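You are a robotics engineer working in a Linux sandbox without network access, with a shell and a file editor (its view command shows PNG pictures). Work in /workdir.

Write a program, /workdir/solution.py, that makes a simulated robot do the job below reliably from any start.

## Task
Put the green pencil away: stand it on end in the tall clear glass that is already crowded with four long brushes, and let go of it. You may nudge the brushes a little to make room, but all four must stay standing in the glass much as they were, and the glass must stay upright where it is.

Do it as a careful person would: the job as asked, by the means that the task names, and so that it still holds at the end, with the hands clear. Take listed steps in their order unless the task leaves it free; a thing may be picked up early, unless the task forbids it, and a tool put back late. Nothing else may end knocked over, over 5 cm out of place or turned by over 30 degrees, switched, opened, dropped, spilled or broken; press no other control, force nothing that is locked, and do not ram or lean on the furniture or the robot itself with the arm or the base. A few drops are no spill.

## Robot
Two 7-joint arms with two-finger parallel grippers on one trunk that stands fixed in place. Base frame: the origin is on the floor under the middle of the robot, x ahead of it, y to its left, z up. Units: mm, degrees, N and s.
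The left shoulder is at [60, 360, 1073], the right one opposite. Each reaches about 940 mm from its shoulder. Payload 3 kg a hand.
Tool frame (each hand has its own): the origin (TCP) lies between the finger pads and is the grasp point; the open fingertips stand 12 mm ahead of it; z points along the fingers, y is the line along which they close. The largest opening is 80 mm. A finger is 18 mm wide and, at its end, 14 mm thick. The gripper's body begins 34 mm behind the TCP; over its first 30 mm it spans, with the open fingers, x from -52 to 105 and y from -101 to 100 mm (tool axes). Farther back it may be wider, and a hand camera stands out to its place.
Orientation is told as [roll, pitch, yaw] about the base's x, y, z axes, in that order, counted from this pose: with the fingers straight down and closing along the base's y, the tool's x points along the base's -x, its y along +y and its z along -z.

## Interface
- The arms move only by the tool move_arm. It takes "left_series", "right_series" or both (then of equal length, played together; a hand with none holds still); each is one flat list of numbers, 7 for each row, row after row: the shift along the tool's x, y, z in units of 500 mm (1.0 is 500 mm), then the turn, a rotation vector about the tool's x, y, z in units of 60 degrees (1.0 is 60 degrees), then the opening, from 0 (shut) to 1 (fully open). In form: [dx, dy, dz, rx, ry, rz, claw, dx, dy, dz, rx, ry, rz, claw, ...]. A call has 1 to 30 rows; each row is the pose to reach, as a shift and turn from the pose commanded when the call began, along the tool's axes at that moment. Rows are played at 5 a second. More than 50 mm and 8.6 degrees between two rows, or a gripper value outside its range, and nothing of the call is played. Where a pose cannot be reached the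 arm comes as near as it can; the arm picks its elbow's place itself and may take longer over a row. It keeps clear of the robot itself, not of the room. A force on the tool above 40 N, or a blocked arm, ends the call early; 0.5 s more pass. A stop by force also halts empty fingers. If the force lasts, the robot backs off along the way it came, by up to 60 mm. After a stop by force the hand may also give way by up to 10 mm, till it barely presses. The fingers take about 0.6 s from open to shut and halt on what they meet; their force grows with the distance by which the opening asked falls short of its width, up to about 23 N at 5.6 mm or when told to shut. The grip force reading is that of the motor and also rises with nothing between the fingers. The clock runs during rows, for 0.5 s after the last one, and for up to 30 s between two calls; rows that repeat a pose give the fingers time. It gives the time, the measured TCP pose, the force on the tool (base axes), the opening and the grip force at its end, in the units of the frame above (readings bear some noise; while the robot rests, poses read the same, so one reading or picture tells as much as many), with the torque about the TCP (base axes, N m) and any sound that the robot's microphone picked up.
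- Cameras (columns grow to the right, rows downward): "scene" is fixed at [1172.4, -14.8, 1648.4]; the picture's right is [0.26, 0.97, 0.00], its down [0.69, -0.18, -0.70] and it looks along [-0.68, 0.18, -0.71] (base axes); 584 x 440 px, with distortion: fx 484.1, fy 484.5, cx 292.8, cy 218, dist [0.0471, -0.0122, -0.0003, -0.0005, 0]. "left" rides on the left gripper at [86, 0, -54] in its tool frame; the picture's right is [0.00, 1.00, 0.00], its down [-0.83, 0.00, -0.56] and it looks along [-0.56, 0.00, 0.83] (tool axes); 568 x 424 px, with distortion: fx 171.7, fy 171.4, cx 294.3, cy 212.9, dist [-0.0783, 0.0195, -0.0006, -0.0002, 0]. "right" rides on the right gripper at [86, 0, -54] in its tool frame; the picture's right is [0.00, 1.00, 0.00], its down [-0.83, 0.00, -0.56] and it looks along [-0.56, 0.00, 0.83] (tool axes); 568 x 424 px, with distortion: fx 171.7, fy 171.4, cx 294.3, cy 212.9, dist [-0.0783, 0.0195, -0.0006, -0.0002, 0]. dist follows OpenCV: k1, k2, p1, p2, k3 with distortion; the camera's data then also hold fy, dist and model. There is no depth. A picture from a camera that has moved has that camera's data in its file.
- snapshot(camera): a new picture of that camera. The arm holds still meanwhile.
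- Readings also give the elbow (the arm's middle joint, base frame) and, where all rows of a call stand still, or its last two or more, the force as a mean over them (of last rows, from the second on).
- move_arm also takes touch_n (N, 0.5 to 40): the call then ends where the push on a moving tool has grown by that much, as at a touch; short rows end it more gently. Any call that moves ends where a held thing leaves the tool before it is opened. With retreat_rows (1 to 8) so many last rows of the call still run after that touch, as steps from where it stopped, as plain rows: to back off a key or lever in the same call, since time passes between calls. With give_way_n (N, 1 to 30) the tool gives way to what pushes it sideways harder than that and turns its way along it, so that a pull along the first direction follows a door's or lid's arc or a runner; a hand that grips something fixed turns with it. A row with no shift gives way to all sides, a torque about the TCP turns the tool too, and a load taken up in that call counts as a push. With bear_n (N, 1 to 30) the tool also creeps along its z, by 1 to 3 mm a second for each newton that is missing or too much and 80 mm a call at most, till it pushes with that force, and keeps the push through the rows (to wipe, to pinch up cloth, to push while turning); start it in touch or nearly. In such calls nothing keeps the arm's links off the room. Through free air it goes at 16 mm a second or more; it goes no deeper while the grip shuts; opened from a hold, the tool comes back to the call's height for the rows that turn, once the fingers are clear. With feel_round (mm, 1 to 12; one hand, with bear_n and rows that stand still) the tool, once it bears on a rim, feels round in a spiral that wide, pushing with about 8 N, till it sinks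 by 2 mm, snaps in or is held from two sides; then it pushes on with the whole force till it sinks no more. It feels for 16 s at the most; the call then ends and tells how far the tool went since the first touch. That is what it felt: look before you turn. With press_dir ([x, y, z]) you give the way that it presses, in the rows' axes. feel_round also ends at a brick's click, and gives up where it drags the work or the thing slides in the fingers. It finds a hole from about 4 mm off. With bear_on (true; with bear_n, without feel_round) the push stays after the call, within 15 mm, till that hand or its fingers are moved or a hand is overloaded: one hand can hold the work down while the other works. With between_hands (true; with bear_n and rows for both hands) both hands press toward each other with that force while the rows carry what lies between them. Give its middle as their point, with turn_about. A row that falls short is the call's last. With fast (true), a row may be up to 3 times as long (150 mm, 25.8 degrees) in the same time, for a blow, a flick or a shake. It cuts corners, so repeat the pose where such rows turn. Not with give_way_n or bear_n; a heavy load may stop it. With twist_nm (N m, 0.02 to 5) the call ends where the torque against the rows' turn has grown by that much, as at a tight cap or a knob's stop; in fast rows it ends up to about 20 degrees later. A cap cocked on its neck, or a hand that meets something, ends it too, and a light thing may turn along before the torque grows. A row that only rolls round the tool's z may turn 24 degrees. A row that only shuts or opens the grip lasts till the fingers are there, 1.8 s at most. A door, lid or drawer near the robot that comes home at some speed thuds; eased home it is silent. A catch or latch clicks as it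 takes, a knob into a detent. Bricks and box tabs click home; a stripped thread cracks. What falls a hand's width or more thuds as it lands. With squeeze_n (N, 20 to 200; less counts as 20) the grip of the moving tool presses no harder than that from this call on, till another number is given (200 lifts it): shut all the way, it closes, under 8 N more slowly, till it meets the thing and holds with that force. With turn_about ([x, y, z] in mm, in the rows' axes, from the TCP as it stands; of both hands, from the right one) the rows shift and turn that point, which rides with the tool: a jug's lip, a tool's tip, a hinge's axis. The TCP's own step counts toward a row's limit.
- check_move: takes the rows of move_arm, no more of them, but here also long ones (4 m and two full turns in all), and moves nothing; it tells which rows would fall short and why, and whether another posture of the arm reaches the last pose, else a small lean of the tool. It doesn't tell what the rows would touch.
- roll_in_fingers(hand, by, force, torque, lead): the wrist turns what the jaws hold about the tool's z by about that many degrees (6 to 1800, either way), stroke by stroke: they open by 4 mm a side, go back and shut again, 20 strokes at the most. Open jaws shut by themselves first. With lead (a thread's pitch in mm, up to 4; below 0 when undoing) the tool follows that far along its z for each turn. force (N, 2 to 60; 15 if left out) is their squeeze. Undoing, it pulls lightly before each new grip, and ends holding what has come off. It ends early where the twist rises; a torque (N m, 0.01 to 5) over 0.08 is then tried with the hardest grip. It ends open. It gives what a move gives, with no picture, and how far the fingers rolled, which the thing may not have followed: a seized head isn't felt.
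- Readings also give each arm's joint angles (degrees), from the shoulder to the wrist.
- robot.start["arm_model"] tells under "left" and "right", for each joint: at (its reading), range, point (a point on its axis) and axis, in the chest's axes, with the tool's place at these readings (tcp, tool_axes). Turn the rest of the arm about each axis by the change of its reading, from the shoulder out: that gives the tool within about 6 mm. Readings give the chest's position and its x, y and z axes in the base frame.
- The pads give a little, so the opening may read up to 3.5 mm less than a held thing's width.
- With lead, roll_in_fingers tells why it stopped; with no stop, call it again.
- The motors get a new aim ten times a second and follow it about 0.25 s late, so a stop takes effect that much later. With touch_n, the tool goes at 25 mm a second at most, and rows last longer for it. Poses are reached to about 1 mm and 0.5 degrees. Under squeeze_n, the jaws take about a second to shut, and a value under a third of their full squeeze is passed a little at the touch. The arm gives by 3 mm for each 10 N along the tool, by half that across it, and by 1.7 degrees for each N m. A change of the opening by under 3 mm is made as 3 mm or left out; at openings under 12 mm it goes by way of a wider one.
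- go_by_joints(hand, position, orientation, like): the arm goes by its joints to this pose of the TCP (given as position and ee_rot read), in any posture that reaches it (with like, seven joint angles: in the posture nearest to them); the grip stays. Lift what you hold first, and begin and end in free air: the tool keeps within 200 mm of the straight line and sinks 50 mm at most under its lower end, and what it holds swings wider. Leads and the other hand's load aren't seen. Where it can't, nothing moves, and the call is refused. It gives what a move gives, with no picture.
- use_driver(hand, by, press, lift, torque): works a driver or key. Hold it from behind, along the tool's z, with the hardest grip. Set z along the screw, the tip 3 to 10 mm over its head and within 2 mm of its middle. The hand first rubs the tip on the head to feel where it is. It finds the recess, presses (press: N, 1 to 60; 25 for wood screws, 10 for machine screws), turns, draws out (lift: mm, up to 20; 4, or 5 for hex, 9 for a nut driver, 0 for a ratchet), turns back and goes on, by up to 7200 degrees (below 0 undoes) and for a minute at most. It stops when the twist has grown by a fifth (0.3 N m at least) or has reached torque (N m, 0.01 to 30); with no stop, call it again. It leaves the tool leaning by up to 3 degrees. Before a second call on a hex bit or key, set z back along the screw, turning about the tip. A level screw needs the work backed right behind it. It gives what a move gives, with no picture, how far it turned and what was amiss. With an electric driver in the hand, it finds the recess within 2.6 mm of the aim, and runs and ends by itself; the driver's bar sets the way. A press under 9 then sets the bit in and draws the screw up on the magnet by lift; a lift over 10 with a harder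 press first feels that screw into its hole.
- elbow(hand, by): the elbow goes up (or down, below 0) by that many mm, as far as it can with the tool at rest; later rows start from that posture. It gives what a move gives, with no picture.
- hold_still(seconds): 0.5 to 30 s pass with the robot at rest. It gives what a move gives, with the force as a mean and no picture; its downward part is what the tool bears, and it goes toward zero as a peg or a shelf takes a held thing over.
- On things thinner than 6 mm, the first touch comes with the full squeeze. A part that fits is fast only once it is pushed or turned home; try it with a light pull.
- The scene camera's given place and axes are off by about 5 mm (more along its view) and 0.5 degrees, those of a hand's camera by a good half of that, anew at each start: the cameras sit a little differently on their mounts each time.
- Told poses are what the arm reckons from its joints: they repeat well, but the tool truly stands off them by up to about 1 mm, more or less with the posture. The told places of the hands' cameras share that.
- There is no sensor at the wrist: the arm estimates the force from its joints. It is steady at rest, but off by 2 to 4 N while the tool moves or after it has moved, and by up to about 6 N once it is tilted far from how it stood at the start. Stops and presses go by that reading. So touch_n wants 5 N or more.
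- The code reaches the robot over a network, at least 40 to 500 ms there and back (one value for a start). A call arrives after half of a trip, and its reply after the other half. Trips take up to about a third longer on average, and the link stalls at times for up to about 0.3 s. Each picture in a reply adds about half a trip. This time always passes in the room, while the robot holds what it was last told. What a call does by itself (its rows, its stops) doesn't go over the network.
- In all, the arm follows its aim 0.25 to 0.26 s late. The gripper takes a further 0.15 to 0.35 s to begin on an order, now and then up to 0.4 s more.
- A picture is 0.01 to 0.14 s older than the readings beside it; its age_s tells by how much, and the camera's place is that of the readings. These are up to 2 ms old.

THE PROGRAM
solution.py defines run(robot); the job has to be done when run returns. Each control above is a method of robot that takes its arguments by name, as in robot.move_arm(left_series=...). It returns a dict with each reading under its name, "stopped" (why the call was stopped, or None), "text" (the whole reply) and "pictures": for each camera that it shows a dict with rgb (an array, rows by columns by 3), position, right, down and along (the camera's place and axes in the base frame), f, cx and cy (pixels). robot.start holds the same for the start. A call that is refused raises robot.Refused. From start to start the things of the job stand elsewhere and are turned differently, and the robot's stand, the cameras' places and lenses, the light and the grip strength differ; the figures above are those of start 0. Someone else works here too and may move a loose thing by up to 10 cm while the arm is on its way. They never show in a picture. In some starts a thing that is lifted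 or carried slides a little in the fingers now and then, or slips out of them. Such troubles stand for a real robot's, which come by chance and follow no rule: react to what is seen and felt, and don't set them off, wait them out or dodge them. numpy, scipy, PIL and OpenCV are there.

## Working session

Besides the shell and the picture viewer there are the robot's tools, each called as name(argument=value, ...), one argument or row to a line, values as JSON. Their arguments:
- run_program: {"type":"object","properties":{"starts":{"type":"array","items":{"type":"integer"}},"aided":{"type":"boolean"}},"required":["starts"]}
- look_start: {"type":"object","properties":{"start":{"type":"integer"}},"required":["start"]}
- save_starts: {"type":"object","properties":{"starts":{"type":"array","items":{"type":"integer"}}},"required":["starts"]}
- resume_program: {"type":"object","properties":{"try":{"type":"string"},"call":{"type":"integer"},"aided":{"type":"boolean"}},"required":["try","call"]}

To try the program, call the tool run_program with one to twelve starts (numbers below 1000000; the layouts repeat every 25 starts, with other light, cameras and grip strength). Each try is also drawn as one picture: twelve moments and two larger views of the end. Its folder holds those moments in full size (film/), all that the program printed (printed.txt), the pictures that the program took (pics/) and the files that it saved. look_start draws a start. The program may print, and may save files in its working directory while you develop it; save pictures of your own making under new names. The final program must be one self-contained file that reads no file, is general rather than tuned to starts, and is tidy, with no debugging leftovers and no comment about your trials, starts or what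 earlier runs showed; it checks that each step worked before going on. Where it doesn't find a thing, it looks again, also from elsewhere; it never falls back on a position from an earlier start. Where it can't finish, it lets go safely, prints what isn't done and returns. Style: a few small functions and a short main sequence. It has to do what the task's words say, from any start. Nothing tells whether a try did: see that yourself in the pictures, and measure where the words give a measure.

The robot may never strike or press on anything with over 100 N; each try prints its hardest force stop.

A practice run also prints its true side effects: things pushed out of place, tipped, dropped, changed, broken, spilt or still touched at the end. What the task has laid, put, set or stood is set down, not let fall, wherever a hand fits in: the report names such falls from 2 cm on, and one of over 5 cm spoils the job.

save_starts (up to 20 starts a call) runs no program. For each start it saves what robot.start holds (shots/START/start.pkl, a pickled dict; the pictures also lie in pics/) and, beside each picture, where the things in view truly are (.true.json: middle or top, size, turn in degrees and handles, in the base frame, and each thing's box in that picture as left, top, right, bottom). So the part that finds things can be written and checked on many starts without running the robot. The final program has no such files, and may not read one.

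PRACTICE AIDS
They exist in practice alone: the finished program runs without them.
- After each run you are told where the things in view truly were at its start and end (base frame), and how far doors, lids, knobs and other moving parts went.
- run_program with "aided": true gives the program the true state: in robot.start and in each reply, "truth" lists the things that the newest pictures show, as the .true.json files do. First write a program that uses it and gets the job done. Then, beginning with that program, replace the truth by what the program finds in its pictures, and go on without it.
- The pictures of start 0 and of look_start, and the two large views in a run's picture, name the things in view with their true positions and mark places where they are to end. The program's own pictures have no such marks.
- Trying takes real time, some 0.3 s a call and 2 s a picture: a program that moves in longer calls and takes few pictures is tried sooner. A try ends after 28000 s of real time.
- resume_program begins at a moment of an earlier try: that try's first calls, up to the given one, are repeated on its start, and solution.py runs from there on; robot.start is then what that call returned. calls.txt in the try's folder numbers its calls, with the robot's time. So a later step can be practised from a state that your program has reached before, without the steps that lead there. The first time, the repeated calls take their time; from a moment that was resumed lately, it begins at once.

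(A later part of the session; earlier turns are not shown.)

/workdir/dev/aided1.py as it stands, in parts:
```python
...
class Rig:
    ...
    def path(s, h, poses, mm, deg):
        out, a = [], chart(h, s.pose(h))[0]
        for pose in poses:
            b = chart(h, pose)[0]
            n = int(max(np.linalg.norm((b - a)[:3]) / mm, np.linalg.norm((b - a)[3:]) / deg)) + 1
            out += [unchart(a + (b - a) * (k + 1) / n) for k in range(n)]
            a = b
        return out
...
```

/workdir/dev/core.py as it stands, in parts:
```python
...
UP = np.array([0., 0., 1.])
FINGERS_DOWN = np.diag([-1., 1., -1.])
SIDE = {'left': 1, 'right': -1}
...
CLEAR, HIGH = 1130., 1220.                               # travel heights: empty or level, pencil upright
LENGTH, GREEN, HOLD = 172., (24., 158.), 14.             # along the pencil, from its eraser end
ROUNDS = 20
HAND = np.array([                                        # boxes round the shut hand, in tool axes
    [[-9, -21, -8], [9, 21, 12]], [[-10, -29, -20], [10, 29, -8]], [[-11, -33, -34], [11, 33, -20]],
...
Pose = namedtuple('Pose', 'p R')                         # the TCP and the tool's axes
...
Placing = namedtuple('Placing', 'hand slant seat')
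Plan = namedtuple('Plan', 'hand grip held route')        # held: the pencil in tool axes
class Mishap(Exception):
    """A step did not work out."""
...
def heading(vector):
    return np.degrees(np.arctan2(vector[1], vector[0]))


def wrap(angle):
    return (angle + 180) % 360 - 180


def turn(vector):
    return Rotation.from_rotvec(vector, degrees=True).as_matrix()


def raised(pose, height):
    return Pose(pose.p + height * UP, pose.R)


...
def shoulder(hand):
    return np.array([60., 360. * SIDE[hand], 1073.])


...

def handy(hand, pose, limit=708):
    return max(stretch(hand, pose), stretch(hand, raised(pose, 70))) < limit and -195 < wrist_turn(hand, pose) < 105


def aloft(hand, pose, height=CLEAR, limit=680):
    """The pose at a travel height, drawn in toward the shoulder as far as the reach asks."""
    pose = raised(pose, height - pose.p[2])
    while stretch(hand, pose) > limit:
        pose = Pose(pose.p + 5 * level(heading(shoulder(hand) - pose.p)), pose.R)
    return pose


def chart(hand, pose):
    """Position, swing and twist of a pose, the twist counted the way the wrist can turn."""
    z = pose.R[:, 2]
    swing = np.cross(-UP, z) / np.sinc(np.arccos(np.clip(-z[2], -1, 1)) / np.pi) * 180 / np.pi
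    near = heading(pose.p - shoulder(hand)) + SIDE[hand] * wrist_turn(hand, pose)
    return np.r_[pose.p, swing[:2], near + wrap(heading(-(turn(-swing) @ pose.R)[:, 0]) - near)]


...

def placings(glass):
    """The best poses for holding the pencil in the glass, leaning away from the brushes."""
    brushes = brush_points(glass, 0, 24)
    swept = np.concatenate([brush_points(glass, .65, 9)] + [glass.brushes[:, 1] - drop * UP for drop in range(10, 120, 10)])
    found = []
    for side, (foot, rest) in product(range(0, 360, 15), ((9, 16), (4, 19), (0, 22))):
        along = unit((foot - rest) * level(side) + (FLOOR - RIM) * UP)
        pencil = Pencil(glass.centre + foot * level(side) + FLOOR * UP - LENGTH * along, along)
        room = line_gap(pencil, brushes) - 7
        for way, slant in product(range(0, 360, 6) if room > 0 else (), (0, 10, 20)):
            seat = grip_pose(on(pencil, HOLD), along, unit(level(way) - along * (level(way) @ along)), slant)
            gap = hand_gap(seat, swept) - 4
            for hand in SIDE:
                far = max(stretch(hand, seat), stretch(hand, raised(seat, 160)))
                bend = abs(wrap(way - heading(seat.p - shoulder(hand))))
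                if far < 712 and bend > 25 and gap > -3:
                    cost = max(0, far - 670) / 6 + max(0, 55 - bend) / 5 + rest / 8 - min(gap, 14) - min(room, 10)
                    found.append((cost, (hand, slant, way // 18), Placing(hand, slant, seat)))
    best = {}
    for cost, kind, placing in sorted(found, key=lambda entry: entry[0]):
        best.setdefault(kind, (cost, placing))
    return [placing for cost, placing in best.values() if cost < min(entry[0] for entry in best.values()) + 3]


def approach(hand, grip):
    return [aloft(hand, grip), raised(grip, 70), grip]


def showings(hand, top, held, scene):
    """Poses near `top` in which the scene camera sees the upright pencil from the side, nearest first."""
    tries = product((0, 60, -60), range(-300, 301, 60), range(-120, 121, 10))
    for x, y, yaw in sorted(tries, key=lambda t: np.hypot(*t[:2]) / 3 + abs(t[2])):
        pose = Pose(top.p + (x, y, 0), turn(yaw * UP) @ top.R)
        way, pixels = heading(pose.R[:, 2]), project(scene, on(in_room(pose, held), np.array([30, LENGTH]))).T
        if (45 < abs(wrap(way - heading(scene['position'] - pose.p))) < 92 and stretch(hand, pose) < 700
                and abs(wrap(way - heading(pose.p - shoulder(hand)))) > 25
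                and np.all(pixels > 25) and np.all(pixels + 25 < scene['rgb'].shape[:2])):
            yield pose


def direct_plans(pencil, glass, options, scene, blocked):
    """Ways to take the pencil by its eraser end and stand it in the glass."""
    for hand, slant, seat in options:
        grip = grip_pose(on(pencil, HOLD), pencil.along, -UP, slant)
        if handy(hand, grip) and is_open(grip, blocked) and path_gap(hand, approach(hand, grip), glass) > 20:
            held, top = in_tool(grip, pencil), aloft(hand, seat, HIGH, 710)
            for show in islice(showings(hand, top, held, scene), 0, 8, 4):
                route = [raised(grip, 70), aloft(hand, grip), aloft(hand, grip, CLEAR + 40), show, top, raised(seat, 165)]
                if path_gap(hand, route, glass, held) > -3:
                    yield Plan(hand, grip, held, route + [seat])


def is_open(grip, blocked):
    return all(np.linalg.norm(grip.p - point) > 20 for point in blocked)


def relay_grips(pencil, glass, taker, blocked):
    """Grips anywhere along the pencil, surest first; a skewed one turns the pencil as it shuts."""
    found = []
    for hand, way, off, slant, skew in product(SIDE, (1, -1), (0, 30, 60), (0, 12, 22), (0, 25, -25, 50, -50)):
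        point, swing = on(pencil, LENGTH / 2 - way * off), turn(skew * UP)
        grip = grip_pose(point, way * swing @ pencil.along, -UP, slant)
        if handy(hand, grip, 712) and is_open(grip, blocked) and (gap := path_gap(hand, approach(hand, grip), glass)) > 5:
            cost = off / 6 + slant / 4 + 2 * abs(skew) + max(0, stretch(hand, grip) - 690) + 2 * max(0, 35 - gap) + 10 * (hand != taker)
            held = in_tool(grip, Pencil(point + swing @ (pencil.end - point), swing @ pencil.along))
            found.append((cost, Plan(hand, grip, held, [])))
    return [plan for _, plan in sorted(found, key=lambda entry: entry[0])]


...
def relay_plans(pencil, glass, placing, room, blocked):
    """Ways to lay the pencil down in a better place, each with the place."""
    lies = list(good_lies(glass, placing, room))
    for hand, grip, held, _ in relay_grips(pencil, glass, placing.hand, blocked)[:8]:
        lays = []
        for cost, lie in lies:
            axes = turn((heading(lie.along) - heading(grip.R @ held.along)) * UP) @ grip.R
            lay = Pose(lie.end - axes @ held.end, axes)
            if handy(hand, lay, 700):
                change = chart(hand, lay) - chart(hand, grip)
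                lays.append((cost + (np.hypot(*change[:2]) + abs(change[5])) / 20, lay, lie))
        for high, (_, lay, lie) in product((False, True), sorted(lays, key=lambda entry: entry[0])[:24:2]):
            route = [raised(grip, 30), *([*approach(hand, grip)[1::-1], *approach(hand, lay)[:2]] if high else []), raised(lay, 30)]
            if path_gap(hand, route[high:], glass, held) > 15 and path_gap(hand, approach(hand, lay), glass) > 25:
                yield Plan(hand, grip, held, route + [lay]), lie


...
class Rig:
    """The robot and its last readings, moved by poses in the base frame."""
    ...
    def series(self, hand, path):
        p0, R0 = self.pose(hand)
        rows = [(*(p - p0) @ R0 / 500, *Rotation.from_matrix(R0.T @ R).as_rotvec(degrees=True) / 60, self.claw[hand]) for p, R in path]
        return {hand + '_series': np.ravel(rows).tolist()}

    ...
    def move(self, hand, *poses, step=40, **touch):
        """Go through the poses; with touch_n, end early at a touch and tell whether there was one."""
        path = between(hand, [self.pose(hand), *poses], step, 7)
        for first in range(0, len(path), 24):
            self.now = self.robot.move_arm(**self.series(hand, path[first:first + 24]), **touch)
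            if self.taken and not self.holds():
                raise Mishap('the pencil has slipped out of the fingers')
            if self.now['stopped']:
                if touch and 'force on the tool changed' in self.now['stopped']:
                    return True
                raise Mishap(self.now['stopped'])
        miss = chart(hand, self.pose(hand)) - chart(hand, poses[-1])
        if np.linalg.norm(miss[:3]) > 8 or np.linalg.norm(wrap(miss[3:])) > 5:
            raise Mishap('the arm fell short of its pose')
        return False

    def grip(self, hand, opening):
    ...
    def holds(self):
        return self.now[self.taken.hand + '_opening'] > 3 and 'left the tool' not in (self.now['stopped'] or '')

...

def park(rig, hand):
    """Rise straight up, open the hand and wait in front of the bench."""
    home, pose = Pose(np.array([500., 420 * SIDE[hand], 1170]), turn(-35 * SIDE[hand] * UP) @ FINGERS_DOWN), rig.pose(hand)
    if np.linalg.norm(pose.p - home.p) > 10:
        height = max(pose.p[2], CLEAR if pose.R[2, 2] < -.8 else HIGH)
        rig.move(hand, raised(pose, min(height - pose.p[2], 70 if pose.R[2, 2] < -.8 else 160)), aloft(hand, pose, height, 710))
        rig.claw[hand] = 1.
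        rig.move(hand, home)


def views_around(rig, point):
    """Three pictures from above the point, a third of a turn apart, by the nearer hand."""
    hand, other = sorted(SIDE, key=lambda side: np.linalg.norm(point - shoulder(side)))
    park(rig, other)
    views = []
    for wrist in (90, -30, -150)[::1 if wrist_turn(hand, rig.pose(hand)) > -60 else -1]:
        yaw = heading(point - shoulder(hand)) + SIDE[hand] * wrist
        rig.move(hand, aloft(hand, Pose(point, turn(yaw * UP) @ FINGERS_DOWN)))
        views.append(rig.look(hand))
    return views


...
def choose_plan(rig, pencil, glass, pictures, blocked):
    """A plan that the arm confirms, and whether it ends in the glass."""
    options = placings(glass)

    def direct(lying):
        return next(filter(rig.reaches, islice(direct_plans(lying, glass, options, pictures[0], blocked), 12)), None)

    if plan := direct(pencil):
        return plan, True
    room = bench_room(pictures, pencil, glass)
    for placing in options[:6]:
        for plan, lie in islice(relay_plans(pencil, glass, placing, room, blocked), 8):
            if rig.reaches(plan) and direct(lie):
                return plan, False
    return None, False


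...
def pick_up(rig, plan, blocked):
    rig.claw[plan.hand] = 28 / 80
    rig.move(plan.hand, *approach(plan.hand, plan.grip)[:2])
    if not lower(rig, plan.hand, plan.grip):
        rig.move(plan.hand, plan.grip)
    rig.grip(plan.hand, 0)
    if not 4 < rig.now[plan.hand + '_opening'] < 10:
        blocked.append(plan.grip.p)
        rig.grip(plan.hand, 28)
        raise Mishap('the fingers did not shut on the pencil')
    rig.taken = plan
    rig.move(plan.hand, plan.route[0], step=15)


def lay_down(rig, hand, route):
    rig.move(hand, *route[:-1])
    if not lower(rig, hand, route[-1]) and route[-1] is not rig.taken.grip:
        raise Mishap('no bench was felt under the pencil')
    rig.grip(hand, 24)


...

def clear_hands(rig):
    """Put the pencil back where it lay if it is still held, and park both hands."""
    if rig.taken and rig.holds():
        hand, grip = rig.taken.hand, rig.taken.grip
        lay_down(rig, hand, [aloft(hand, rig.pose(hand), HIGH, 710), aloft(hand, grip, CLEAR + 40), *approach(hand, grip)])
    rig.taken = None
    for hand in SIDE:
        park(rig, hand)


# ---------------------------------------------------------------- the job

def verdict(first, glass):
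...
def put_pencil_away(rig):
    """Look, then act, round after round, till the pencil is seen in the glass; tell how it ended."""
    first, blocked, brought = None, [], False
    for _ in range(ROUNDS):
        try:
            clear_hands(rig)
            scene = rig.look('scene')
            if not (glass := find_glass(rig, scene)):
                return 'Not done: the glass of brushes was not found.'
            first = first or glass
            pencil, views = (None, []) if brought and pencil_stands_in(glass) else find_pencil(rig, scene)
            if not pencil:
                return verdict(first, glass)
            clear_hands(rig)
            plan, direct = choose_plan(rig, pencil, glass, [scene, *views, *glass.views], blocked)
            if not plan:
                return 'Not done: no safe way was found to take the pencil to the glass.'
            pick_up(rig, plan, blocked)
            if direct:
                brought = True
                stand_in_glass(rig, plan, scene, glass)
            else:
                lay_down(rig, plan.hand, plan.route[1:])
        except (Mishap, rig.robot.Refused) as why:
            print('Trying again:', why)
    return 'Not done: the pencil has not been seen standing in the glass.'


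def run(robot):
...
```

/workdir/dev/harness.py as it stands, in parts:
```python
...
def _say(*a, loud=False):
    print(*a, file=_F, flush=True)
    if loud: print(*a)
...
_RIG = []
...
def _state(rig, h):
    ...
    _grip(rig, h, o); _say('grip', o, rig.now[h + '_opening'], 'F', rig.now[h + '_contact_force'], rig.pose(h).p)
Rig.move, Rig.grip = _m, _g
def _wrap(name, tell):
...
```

```bash
cd /workdir && python - <<'EOF'
s=open('dev/core.py').read()
def rep(a,b):
    global s
    assert s.count(a)==1,(s.count(a),a)
    s=s.replace(a,b)
rep("""ROUNDS = 20
""","""RESTING = [0, -21, -7, 126, -2, 75, -41]                 # the joint angles of a parked arm
ROUNDS = 20
""")
rep("""                and abs(wrap(way - heading(pose.p - shoulder(hand)))) > 25
""","""                and bend(hand, pose) * np.sign(bend(hand, top)) > 25
""")
rep("""                bend = abs(wrap(way - heading(seat.p - shoulder(hand))))
                if far < 712 and bend > 25 and gap > -3:
                    cost = max(0, far - 670) / 6 + max(0, 55 - bend) / 5 + rest / 8 - min(gap, 14) - min(room, 10)
""","""                bent = abs(bend(hand, seat))
                if far < 712 and bent > 25 and gap > -3:
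                    cost = max(0, far - 670) / 6 + max(0, 55 - bent) / 5 + rest / 8 - min(gap, 14) - min(room, 10)
""")
rep("""def handy(hand""",'''def bend(hand, pose):
    """By how much level fingers point aside from the arm; the wrist cannot pass through straight."""
    return wrap(heading(pose.R[:, 2]) - heading(pose.p - shoulder(hand)))


def handy(hand''')
rep("""        for first in range(0, len(path), 24):
            self.now = self.robot.move_arm(**self.series(hand, path[first:first + 24]), **touch)
""","""        for part in (path[first:first + 24] for first in range(0, len(path), 24)):
            self.now = self.robot.move_arm(**self.series(hand, part), **touch)
""")
rep("""        miss = chart(hand, self.pose(hand)) - chart(hand, poses[-1])
        if np.linalg.norm(miss[:3]) > 8 or np.linalg.norm(wrap(miss[3:])) > 5:
            raise Mishap('the arm fell short of its pose')
        return False
""","""            miss = chart(hand, self.pose(hand)) - chart(hand, part[-1])
            if np.linalg.norm(miss[:3]) > 8 or np.linalg.norm(wrap(miss[3:])) > 5:
                raise Mishap('the arm fell short of its pose')
        return False

    def rest(self, hand):
        \"\"\"Go to the waiting place by the joints, which also brings the elbow back to its usual place.\"\"\"
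        place, yaw = [500, 420 * SIDE[hand], 1170], -35 * SIDE[hand]
        try:
            self.now = self.robot.go_by_joints(hand=hand, position=place, orientation=[0, 0, yaw], like=RESTING)
        except self.robot.Refused:
            self.move(hand, Pose(np.array(place), turn(yaw * UP) @ FINGERS_DOWN))
        if self.now['stopped']:
            raise Mishap(self.now['stopped'])
""")
a=s.index("def park(rig, hand):"); b=s.index("def views_around")
s=s[:a]+'''def park(rig, hand):
    """Rise straight up, then go and wait in front of the bench."""
    pose = rig.pose(hand)
    height, straight = (CLEAR, 70) if pose.R[2, 2] < -.8 else (HIGH, 160)
    if pose.p[2] < height - 10:
        rig.move(hand, raised(pose, min(height - pose.p[2], straight)), aloft(hand, pose, height, 710))
    if np.abs(np.subtract(rig.now[hand + '_joint angles'], RESTING)).max() > 10:
        rig.rest(hand)


'''+s[b:]
rep("""    park(rig, other)
    views = []
""","""    park(rig, other)
    rig.claw[hand], views = 1., []
""")
a=s.index("def clear_hands(rig):"); b=s.index("# ---------------------------------------------------------------- the job")
s=s[:a]+'''def clear_hands(rig):
    """Park both hands, after putting the pencil back where it lay if it is still held."""
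    if rig.taken and rig.holds():
        hand, grip = rig.taken.hand, rig.taken.grip
        park(rig, hand)
        lay_down(rig, hand, [aloft(hand, grip, CLEAR + 40), *approach(hand, grip)])
    rig.taken = None
    for hand in SIDE:
        park(rig, hand)


'''+s[b:]
open('dev/core.py','w').write(s)
s=open('dev/harness.py').read()
rep("Rig.move, Rig.grip = _m, _g","""_rest = Rig.rest
def _r(rig, h):
    _RIG[:] = [rig]; t = rig.now['t']
    try: _rest(rig, h)
    finally: _say('rest', h, rig.pose(h).p, np.round(rig.now[h + '_joint angles']).astype(int), 'dt', round(rig.now['t'] - t, 1), _state(rig, h), rig.now['text'][:150].replace('\\n', ' | '))
Rig.move, Rig.grip, Rig.rest = _m, _g, _r""")
open('dev/harness.py','w').write(s)
EOF
cat dev/core.py dev/harness.py > solution.py && python -c "import solution" && echo ok
```

```text
ok
```

run_program(
  starts=[9,6],
  aided=true,
)

```text
start 9: the program ran to its end; ended at 174 s after 76 calls; force stops 0; side effects: none; picture: runs/008_start9/film.png
truly, at the start (base frame, mm): pencil middle [791.0, -58.0, 804.0], turned -89.0 degrees; tall glass middle [707.0, -29.0, 875.0], turned 51.0 degrees; art brush middle [715.0, -10.0, 926.0], turned 69.0 degrees; art brush middle [703.0, -8.0, 926.0], turned 100.0 degrees; art brush middle [688.0, -17.0, 926.0], turned 148.0 degrees; art brush middle [687.0, -30.0, 924.0], turned 145.0 degrees
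truly, at the end (base frame, mm): pencil middle [723.0, -36.0, 899.0], turned 135.0 degrees; tall glass middle [707.0, -29.0, 875.0], turned 51.0 degrees; art brush middle [715.0, -9.0, 926.0], turned 69.0 degrees; art brush middle [703.0, -8.0, 926.0], turned 100.0 degrees; art brush middle [688.0, -17.0, 926.0], turned 148.0 degrees; art brush middle [687.0, -30.0, 924.0], turned 145.0 degrees
find_glass [706.2 -28.8] n4 err [-0.8  0.2] [0.4s]
find_pencil [790.5 -58. ] -89 err -0.0 -0.5 0.1 [2.6s]
choose_plan RELAY right slant 22 n3 to [ 766. -458.] way 105 checks 2 [1.6s]
find_glass [706.2 -28.5] n4 err [-0.8  0.5] [0.3s]
find_pencil [ 750.3 -399.6] -75 err -0.3 0.4 0.1 [5.0s]
choose_plan DIRECT right slant 0 n7 to [726. -36.] way 108 checks 1 [0.9s]
see_sag -0.1774964421111707 inhand [0.6 0.4 0.7] sag 0.6 [0.1s]
find_glass [706.5 -28.7] n4 err [-0.5  0.3] [0.3s]
Done: the pencil stands in the glass, and the brushes are as they were.

start 6: the program ran to its end; ended at 426 s after 164 calls; force stops 0; side effects: none; picture: runs/008_start6/film.png
truly, at the start (base frame, mm): pencil middle [780.0, -80.0, 804.0], turned -141.0 degrees; tall glass middle [784.0, 171.0, 875.0], turned -89.0 degrees; art brush middle [791.0, 151.0, 926.0], turned -71.0 degrees; art brush middle [801.0, 157.0, 926.0], turned -40.0 degrees; art brush middle [806.0, 174.0, 926.0], turned 8.0 degrees; art brush middle [798.0, 185.0, 924.0], turned 5.0 degrees
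truly, at the end (base frame, mm): pencil middle [774.0, 156.0, 899.0], turned 88.0 degrees; tall glass middle [784.0, 171.0, 875.0], turned -89.0 degrees; art brush middle [791.0, 151.0, 926.0], turned -71.0 degrees; art brush middle [801.0, 157.0, 926.0], turned -40.0 degrees; art brush middle [806.0, 174.0, 926.0], turned 8.0 degrees; art brush middle [798.0, 185.0, 924.0], turned 5.0 degrees
find_glass [782.5 171. ] n4 err [-1.5  0. ] [0.4s]
find_pencil [779.7 -80. ] -141 err 0.2 -0.2 0.1 [2.6s]
choose_plan RELAY right slant 0 n3 to [725. -50.] way 0 checks 2 [1.4s]
Trying again: the pencil has slipped out of the fingers
find_glass [782.7 171.2] n4 err [-1.3  0.2] [0.3s]
find_pencil [723.9 -51.2] -91 err 0.2 -0.1 0.1 [2.5s]
choose_plan DIRECT left slant 0 n7 to [764. 170.] way -60 checks 1 [0.7s]
Trying again: the pencil has slipped out of the fingers
find_glass [782.5 171.3] n4 err [-1.5  0.3] [0.3s]
find_pencil [722.1 -48.3] -91 err 0.3 0.1 -0.6 [2.7s]
choose_plan DIRECT left slant 0 n7 to [764. 170.] way -60 checks 1 [0.8s]
Trying again: the pencil has slipped out of the fingers
find_glass [782.8 171. ] n4 err [-1.2  0. ] [0.3s]
find_pencil [710.4  -4. ] -87 err -1.1 -0.5 0.1 [2.7s]
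choose_plan RELAY left slant 0 n3 to [725. -50.] way 0 checks 2 [1.7s]
find_glass [783.  171.3] n4 err [-1.   0.3] [0.4s]
find_pencil [726.5 -52. ] -91 err 0.0 -0.5 -0.6 [2.7s]
choose_plan DIRECT left slant 0 n7 to [764. 170.] way -60 checks 1 [0.8s]
Trying again: the pencil has slipped out of the fingers
find_glass [782.7 171.2] n4 err [-1.3  0.2] [0.3s]
find_pencil [725.3 -48.8] -91 err -0.2 -0.7 0.1 [2.7s]
choose_plan DIRECT left slant 0 n7 to [764. 170.] way -60 checks 1 [0.8s]
see_sag -0.15771822628271823 inhand [-0.9  0.4  1. ] sag 0.7 [0.2s]
find_glass [782.7 171. ] n4 err [-1.3  0. ] [0.3s]
Done: the pencil stands in the glass, and the brushes are as they were.
```

```bash
cd /workdir && grep -E "^(rest|stand_in|lay_down|pick_up|choose)" runs/008_start6/trace.txt | sed -E 's/err \[[^]]*\]//; s/F \[[^]]*\]//' | cut -c1-230 | head -70
```

```text
rest left [ 499.7  419.7 1170. ] [  1 -21  -7 126  -3  75 -40] dt 2.1  t: 2.1 | left_position: [499.7, 419.7, 1170.0] | left_ee_rot: [0.0, -0.1, -35.0] | left_contact_force: [1.6, 0.4, 0.5] | left_wrist_torque: [-0.09, -0.01, -0.
rest right [ 500.1 -419.5 1170.1] [  0 -21  -7 126  -2  75 -40] dt 2.4  t: 4.5 | left_position: [499.9, 419.8, 1169.8] | left_ee_rot: [0.0, 0.0, -34.9] | left_contact_force: [0.6, 0.5, 0.1] | left_wrist_torque: [-0.12, 0.01, -0.03
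rest left [ 500.   419.5 1170.6] [  0 -21  -7 126  -3  75 -40] dt 4.8  t: 25.7 | left_position: [500.0, 419.5, 1170.6] | left_ee_rot: [0.2, 0.0, -35.0] | left_contact_force: [0.2, 0.4, -0.6] | left_wrist_torque: [-0.07, -0.05, 0.
rest right [ 500.2 -420.2 1170.4] [  0 -21  -6 126  -2  75 -41] dt 6.0  t: 45.7 | left_position: [500.2, 419.5, 1170.3] | left_ee_rot: [0.2, 0.0, -35.1] | left_contact_force: [-0.2, 0.3, 0.4] | left_wrist_torque: [-0.18, -0.02, -0
choose_plan RELAY right slant 0 n3 to [725. -50.] way 0 checks 2 [1.4s]
pick_up right [779.1 -79.2 881.5]  [ 17  54   7  63  -6  63 -15]  open 27.8 t 52.3  
pick_up right [779.4 -80.1 842. ]  [ 17  58   7  62  -6  60 -15]  open 7.3 t 59.8  inhand [-0.5 -0.4 -0. ] sag -3.9 
lay_down right [725.5 -49.7 841.8]  [ 13  50  16  79 -15  53 -57]  open 0.0 t 62.5  inhand [ 1.2  1.6 29.8] sag 1.9 stopped in row 8 (right hand): the held thing left the tool; the commanded pose is now the measured one
rest right [ 500.3 -420.4 1170.3] [  0 -21  -7 126  -2  75 -41] dt 3.1  t: 68.1 | left_position: [500.1, 419.5, 1170.4] | left_ee_rot: [0.2, 0.0, -35.2] | left_contact_force: [0.4, 1.0, -0.3] | left_wrist_torque: [-0.25, 0.05, -0.
rest left [ 499.4  420.3 1169.9] [  0 -21  -6 126  -2  75 -41] dt 4.7  t: 89.1 | left_position: [499.4, 420.3, 1169.9] | left_ee_rot: [-0.1, -0.1, -35.1] | left_contact_force: [0.2, 0.9, 0.7] | left_wrist_torque: [0.01, -0.02, 0.
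rest right [ 499.9 -420.7 1170.3] [  0 -21  -7 126  -2  75 -41] dt 5.9  t: 109.0 | left_position: [499.6, 419.6, 1169.7] | left_ee_rot: [-0.1, 0.0, -35.2] | left_contact_force: [1.3, 0.5, 0.2] | left_wrist_torque: [-0.16, 0.12, 0.
choose_plan DIRECT left slant 0 n7 to [764. 170.] way -60 checks 1 [0.7s]
pick_up left [727.1  22.1 881.7]  [ 20  49  10  74  -9  59 -60]  open 28.2 t 114.9  
pick_up left [725.2  21.8 862.6]  [ 20  50  10  75  -9  56 -60]  open 0.0 t 123.3  inhand [ 2.  -1.8 50.5] sag 33.6 stopped in row 4 (left hand): the held thing left the tool; the commanded pose is now the measured one
rest left [ 499.6  420.4 1169.6] [ -2 -21  -5 126  -2  75 -41] dt 3.3  t: 129.1 | left_position: [499.6, 420.4, 1169.6] | left_ee_rot: [0.2, -0.1, -35.2] | left_contact_force: [0.7, -0.4, 0.2] | left_wrist_torque: [-0.07, 0.2, -0
rest left [ 499.7  420.2 1170.6] [  0 -21  -7 126  -3  75 -40] dt 4.7  t: 148.6 | left_position: [499.7, 420.2, 1170.6] | left_ee_rot: [0.2, 0.0, -34.8] | left_contact_force: [1.0, 1.4, 0.4] | left_wrist_torque: [-0.2, 0.02, 0.02
rest right [ 499.5 -420.1 1170.7] [  0 -21  -7 126  -2  75 -41] dt 6.1  t: 168.9 | left_position: [500.2, 419.6, 1170.4] | left_ee_rot: [0.2, 0.1, -35.0] | left_contact_force: [0.8, 0.1, 0.4] | left_wrist_torque: [-0.08, 0.11, 0.0
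choose_plan DIRECT left slant 0 n7 to [764. 170.] way -60 checks 1 [0.8s]
pick_up left [722.3  22.2 883.2]  [ 20  47   9  76  -8  58 -59]  open 28.3 t 174.7  
pick_up left [722.6  23.5 881.7]  [ 20  48  10  76  -8  58 -59]  open 6.6 t 182.9  inhand [-0.5 -0.1  0.7] sag 0.5 
stand_in_glass left [ 707.    32.3 1026.9]  [ 19  35  11  75  -7  71 -60]  open 0.0 t 184.7  inhand [ 34.7   4.3 214.9] sag 74.2 stopped in row 5 (left hand): the held thing left the tool; the commanded pose is now the measured on
rest left [ 499.6  419.8 1169.9] [ -2 -21  -6 126  -2  75 -41] dt 3.1  t: 189.3 | left_position: [499.6, 419.8, 1169.9] | left_ee_rot: [-0.2, -0.2, -35.1] | left_contact_force: [0.1, 0.1, -0.4] | left_wrist_torque: [0.0, -0.01, 0
rest left [ 499.9  419.8 1170.2] [  0 -21  -6 126  -3  75 -40] dt 5.1  t: 209.8 | left_position: [499.9, 419.8, 1170.2] | left_ee_rot: [0.2, -0.1, -34.9] | left_contact_force: [1.5, 1.1, -0.1] | left_wrist_torque: [-0.23, 0.12, 0
rest right [ 499.8 -420.2 1169.8] [  0 -21  -7 126  -2  75 -41] dt 6.1  t: 229.6 | left_position: [499.8, 419.9, 1170.1] | left_ee_rot: [0.2, 0.0, -35.0] | left_contact_force: [0.8, 1.2, 0.4] | left_wrist_torque: [-0.33, 0.16, -0.
choose_plan RELAY left slant 0 n3 to [725. -50.] way 0 checks 2 [1.7s]
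pick_up left [709.8  -5.1 883.4]  [ 22  48  10  74  -9  58 -53]  open 28.2 t 236.7  
pick_up left [709.6  -3.5 842.1]  [ 22  52  10  75 -10  54 -53]  open 5.8 t 244.4  inhand [-1.5  0.3  0.1] sag -10.6 
lay_down left [725.8 -50.  841.7]  [ 26  61  10  57 -10  62 -54]  open 5.5 t 245.7  inhand [-2.   0.1  0.7] sag -13.1 
rest left [ 499.5  420.  1170.1] [ -1 -21  -6 126  -2  75 -41] dt 3.3  t: 258.0 | left_position: [499.5, 420.0, 1170.1] | left_ee_rot: [0.2, -0.1, -35.1] | left_contact_force: [0.8, 0.3, 0.8] | left_wrist_torque: [-0.07, 0.04, 0.
rest left [ 499.4  419.6 1170.3] [  0 -21  -7 126  -3  75 -40] dt 5.3  t: 278.1 | left_position: [499.4, 419.6, 1170.3] | left_ee_rot: [0.2, 0.0, -34.8] | left_contact_force: [1.1, 0.9, -0.2] | left_wrist_torque: [-0.13, 0.07, -0
rest right [ 499.9 -420.3 1170.1] [  0 -21  -7 126  -2  75 -41] dt 6.0  t: 298.1 | left_position: [500.1, 419.4, 1170.0] | left_ee_rot: [0.2, 0.1, -34.9] | left_contact_force: [0.8, 1.6, 0.0] | left_wrist_torque: [-0.29, 0.13, -0.
choose_plan DIRECT left slant 0 n7 to [764. 170.] way -60 checks 1 [0.8s]
pick_up left [726.5  18.5 884. ]  [ 21  48   9  74  -8  58 -60]  open 28.3 t 303.7  
pick_up left [727.4  19.8 869.7]  [ 20  50  10  73  -8  58 -60]  open 0.0 t 311.8  inhand [ 3.5 -0.1 58.1] sag 37.6 stopped in row 5 (left hand): the held thing left the tool; the commanded pose is now the measured one
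rest left [ 499.3  420.  1170.3] [ -2 -21  -5 126  -2  75 -41] dt 3.3  t: 317.5 | left_position: [499.3, 420.0, 1170.3] | left_ee_rot: [0.0, -0.2, -34.8] | left_contact_force: [1.2, 1.3, 0.1] | left_wrist_torque: [-0.13, 0.03, -0
rest left [ 499.6  419.5 1169.7] [  0 -21  -6 126  -3  75 -40] dt 5.2  t: 337.7 | left_position: [499.6, 419.5, 1169.7] | left_ee_rot: [0.3, -0.1, -35.0] | left_contact_force: [1.0, 0.1, 0.1] | left_wrist_torque: [-0.08, 0.0, -0.
rest right [ 499.7 -420.5 1170.3] [  0 -21  -6 126  -2  75 -40] dt 6.2  t: 357.9 | left_position: [499.6, 419.8, 1170.0] | left_ee_rot: [0.3, 0.0, -35.1] | left_contact_force: [1.1, 0.6, -0.1] | left_wrist_torque: [-0.26, 0.14, -0
choose_plan DIRECT left slant 0 n7 to [764. 170.] way -60 checks 1 [0.8s]
pick_up left [726.3  22.5 883.4]  [ 20  48   9  74  -8  58 -60]  open 28.3 t 363.6  
pick_up left [726.5  23.  881.7]  [ 20  48   9  74  -8  59 -60]  open 6.8 t 372.6  inhand [-0.   0.3  0.3] sag 0.2 
stand_in_glass left [ 764.3  170.  1219.9]  [-12  41  15  65  78  97  72]  open 6.8 t 381.8  inhand [-0.9  0.4  1. ] sag 0.7 
stand_in_glass left [ 763.8  169.6 1135.7]  [ -9  20  16 106 109  58  45]  open 6.6 t 386.5  inhand [-0.8  0.2  0.2] sag 0.1 
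stand_in_glass left [763.6 169.5 984.8]  [ -7  34  13 105 113  64  31]  open 6.6 t 393.4  inhand [-0.9  0.4  1. ] sag 0.7 
stand_in_glass left [764.3 169.8 973.3]  [ -7  35  13 105 112  64  30]  open 6.6 t 395.7  inhand [-1.4 -0.3  0.6] sag 0.4 stopped in row 7 (left hand): the force on the tool changed by as much as was asked; the commanded pose now 
stand_in_glass left [ 763.7  169.8 1010.2]  [ -8  31  13 106 112  63  33]  open 14.5 t 399.7  
stand_in_glass left [ 763.9  169.6 1220.2]  [ -7  14  14 102 105  56  56]  open 14.5 t 402.0  
rest left [ 499.7  419.7 1170.5] [  0 -21  -7 126  -2  75 -41] dt 3.6  t: 405.6 | left_position: [499.7, 419.7, 1170.5] | left_ee_rot: [-0.2, 0.1, -35.1] | left_contact_force: [-0.2, 0.3, 0.3] | left_wrist_torque: [-0.1, -0.06, 0
rest left [ 499.4  419.5 1169.9] [  0 -21  -7 126  -2  75 -40] dt 5.0  t: 425.5 | left_position: [499.4, 419.5, 1169.9] | left_ee_rot: [0.0, -0.1, -35.0] | left_contact_force: [1.0, 0.4, 0.3] | left_wrist_torque: [-0.16, 0.02, -0
```

```bash
cd /workdir && python - <<'EOF'
s=open('dev/core.py').read()
def rep(a,b):
    global s
    assert s.count(a)==1,(s.count(a),a)
    s=s.replace(a,b)
rep('''def is_open(grip, blocked):
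    return all(np.linalg.norm(grip.p - point) > 20 for point in blocked)


''','')
rep('''def placings(glass):
''','''def failures(pose, failed):
    """How often a step has gone wrong at about this pose."""
    return sum(np.linalg.norm(pose.p - p) < 20 and np.trace(pose.R.T @ R) > 2.8 for p, R in failed)


def placings(glass, failed):
''')
rep("found.append((cost, (hand, slant, way // 18), Placing(hand, slant, seat)))","found.append((cost + 4 * failures(seat, failed), (hand, slant, way // 18), Placing(hand, slant, seat)))")
rep("if handy(hand, grip) and is_open(grip, blocked) and","if handy(hand, grip) and not failures(grip, failed) and")
rep("for show in islice(showings(hand, top, held, scene), 0, 8, 4):","for show in list(showings(hand, top, held, scene))[5 * failures(seat, failed):][:8:4]:")
rep("if handy(hand, grip, 712) and is_open(grip, blocked) and (gap","if handy(hand, grip, 712) and (gap")
rep("found.append((cost, Plan(hand, grip, held, [])))","found.append((cost + 30 * failures(grip, failed), Plan(hand, grip, held, [])))")
rep("lays.append((cost + (np.hypot(*change[:2]) + abs(change[5])) / 20, lay, lie))","lays.append((cost + (np.hypot(*change[:2]) + abs(change[5])) / 20 + 30 * failures(lay, failed), lay, lie))")
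rep("options = placings(glass)","options = placings(glass, failed)")
rep("blocked.append(plan.grip.p)","failed.append(plan.grip)")
s=s.replace("glass, options, scene, blocked","glass, options, scene, failed").replace(", blocked",", failed")
rep("""        return self.now[self.taken.hand + '_opening'] > 3 and 'left the tool' not in (self.now['stopped'] or '')""",
"""        return self.taken and self.now[self.taken.hand + '_opening'] > 3 and 'left the tool' not in (self.now['stopped'] or '')""")
rep("    if rig.taken and rig.holds():","    if rig.holds():")
rep("""            print('Trying again:', why)
""","""            print('Trying again:', why)
            if rig.holds():
                failed.append(rig.taken.route[-1])
""")
assert 'blocked' not in s
open('dev/core.py','w').write(s)
EOF
cat dev/core.py dev/harness.py > solution.py && python -c "import solution" && echo ok
```

```text
ok
```

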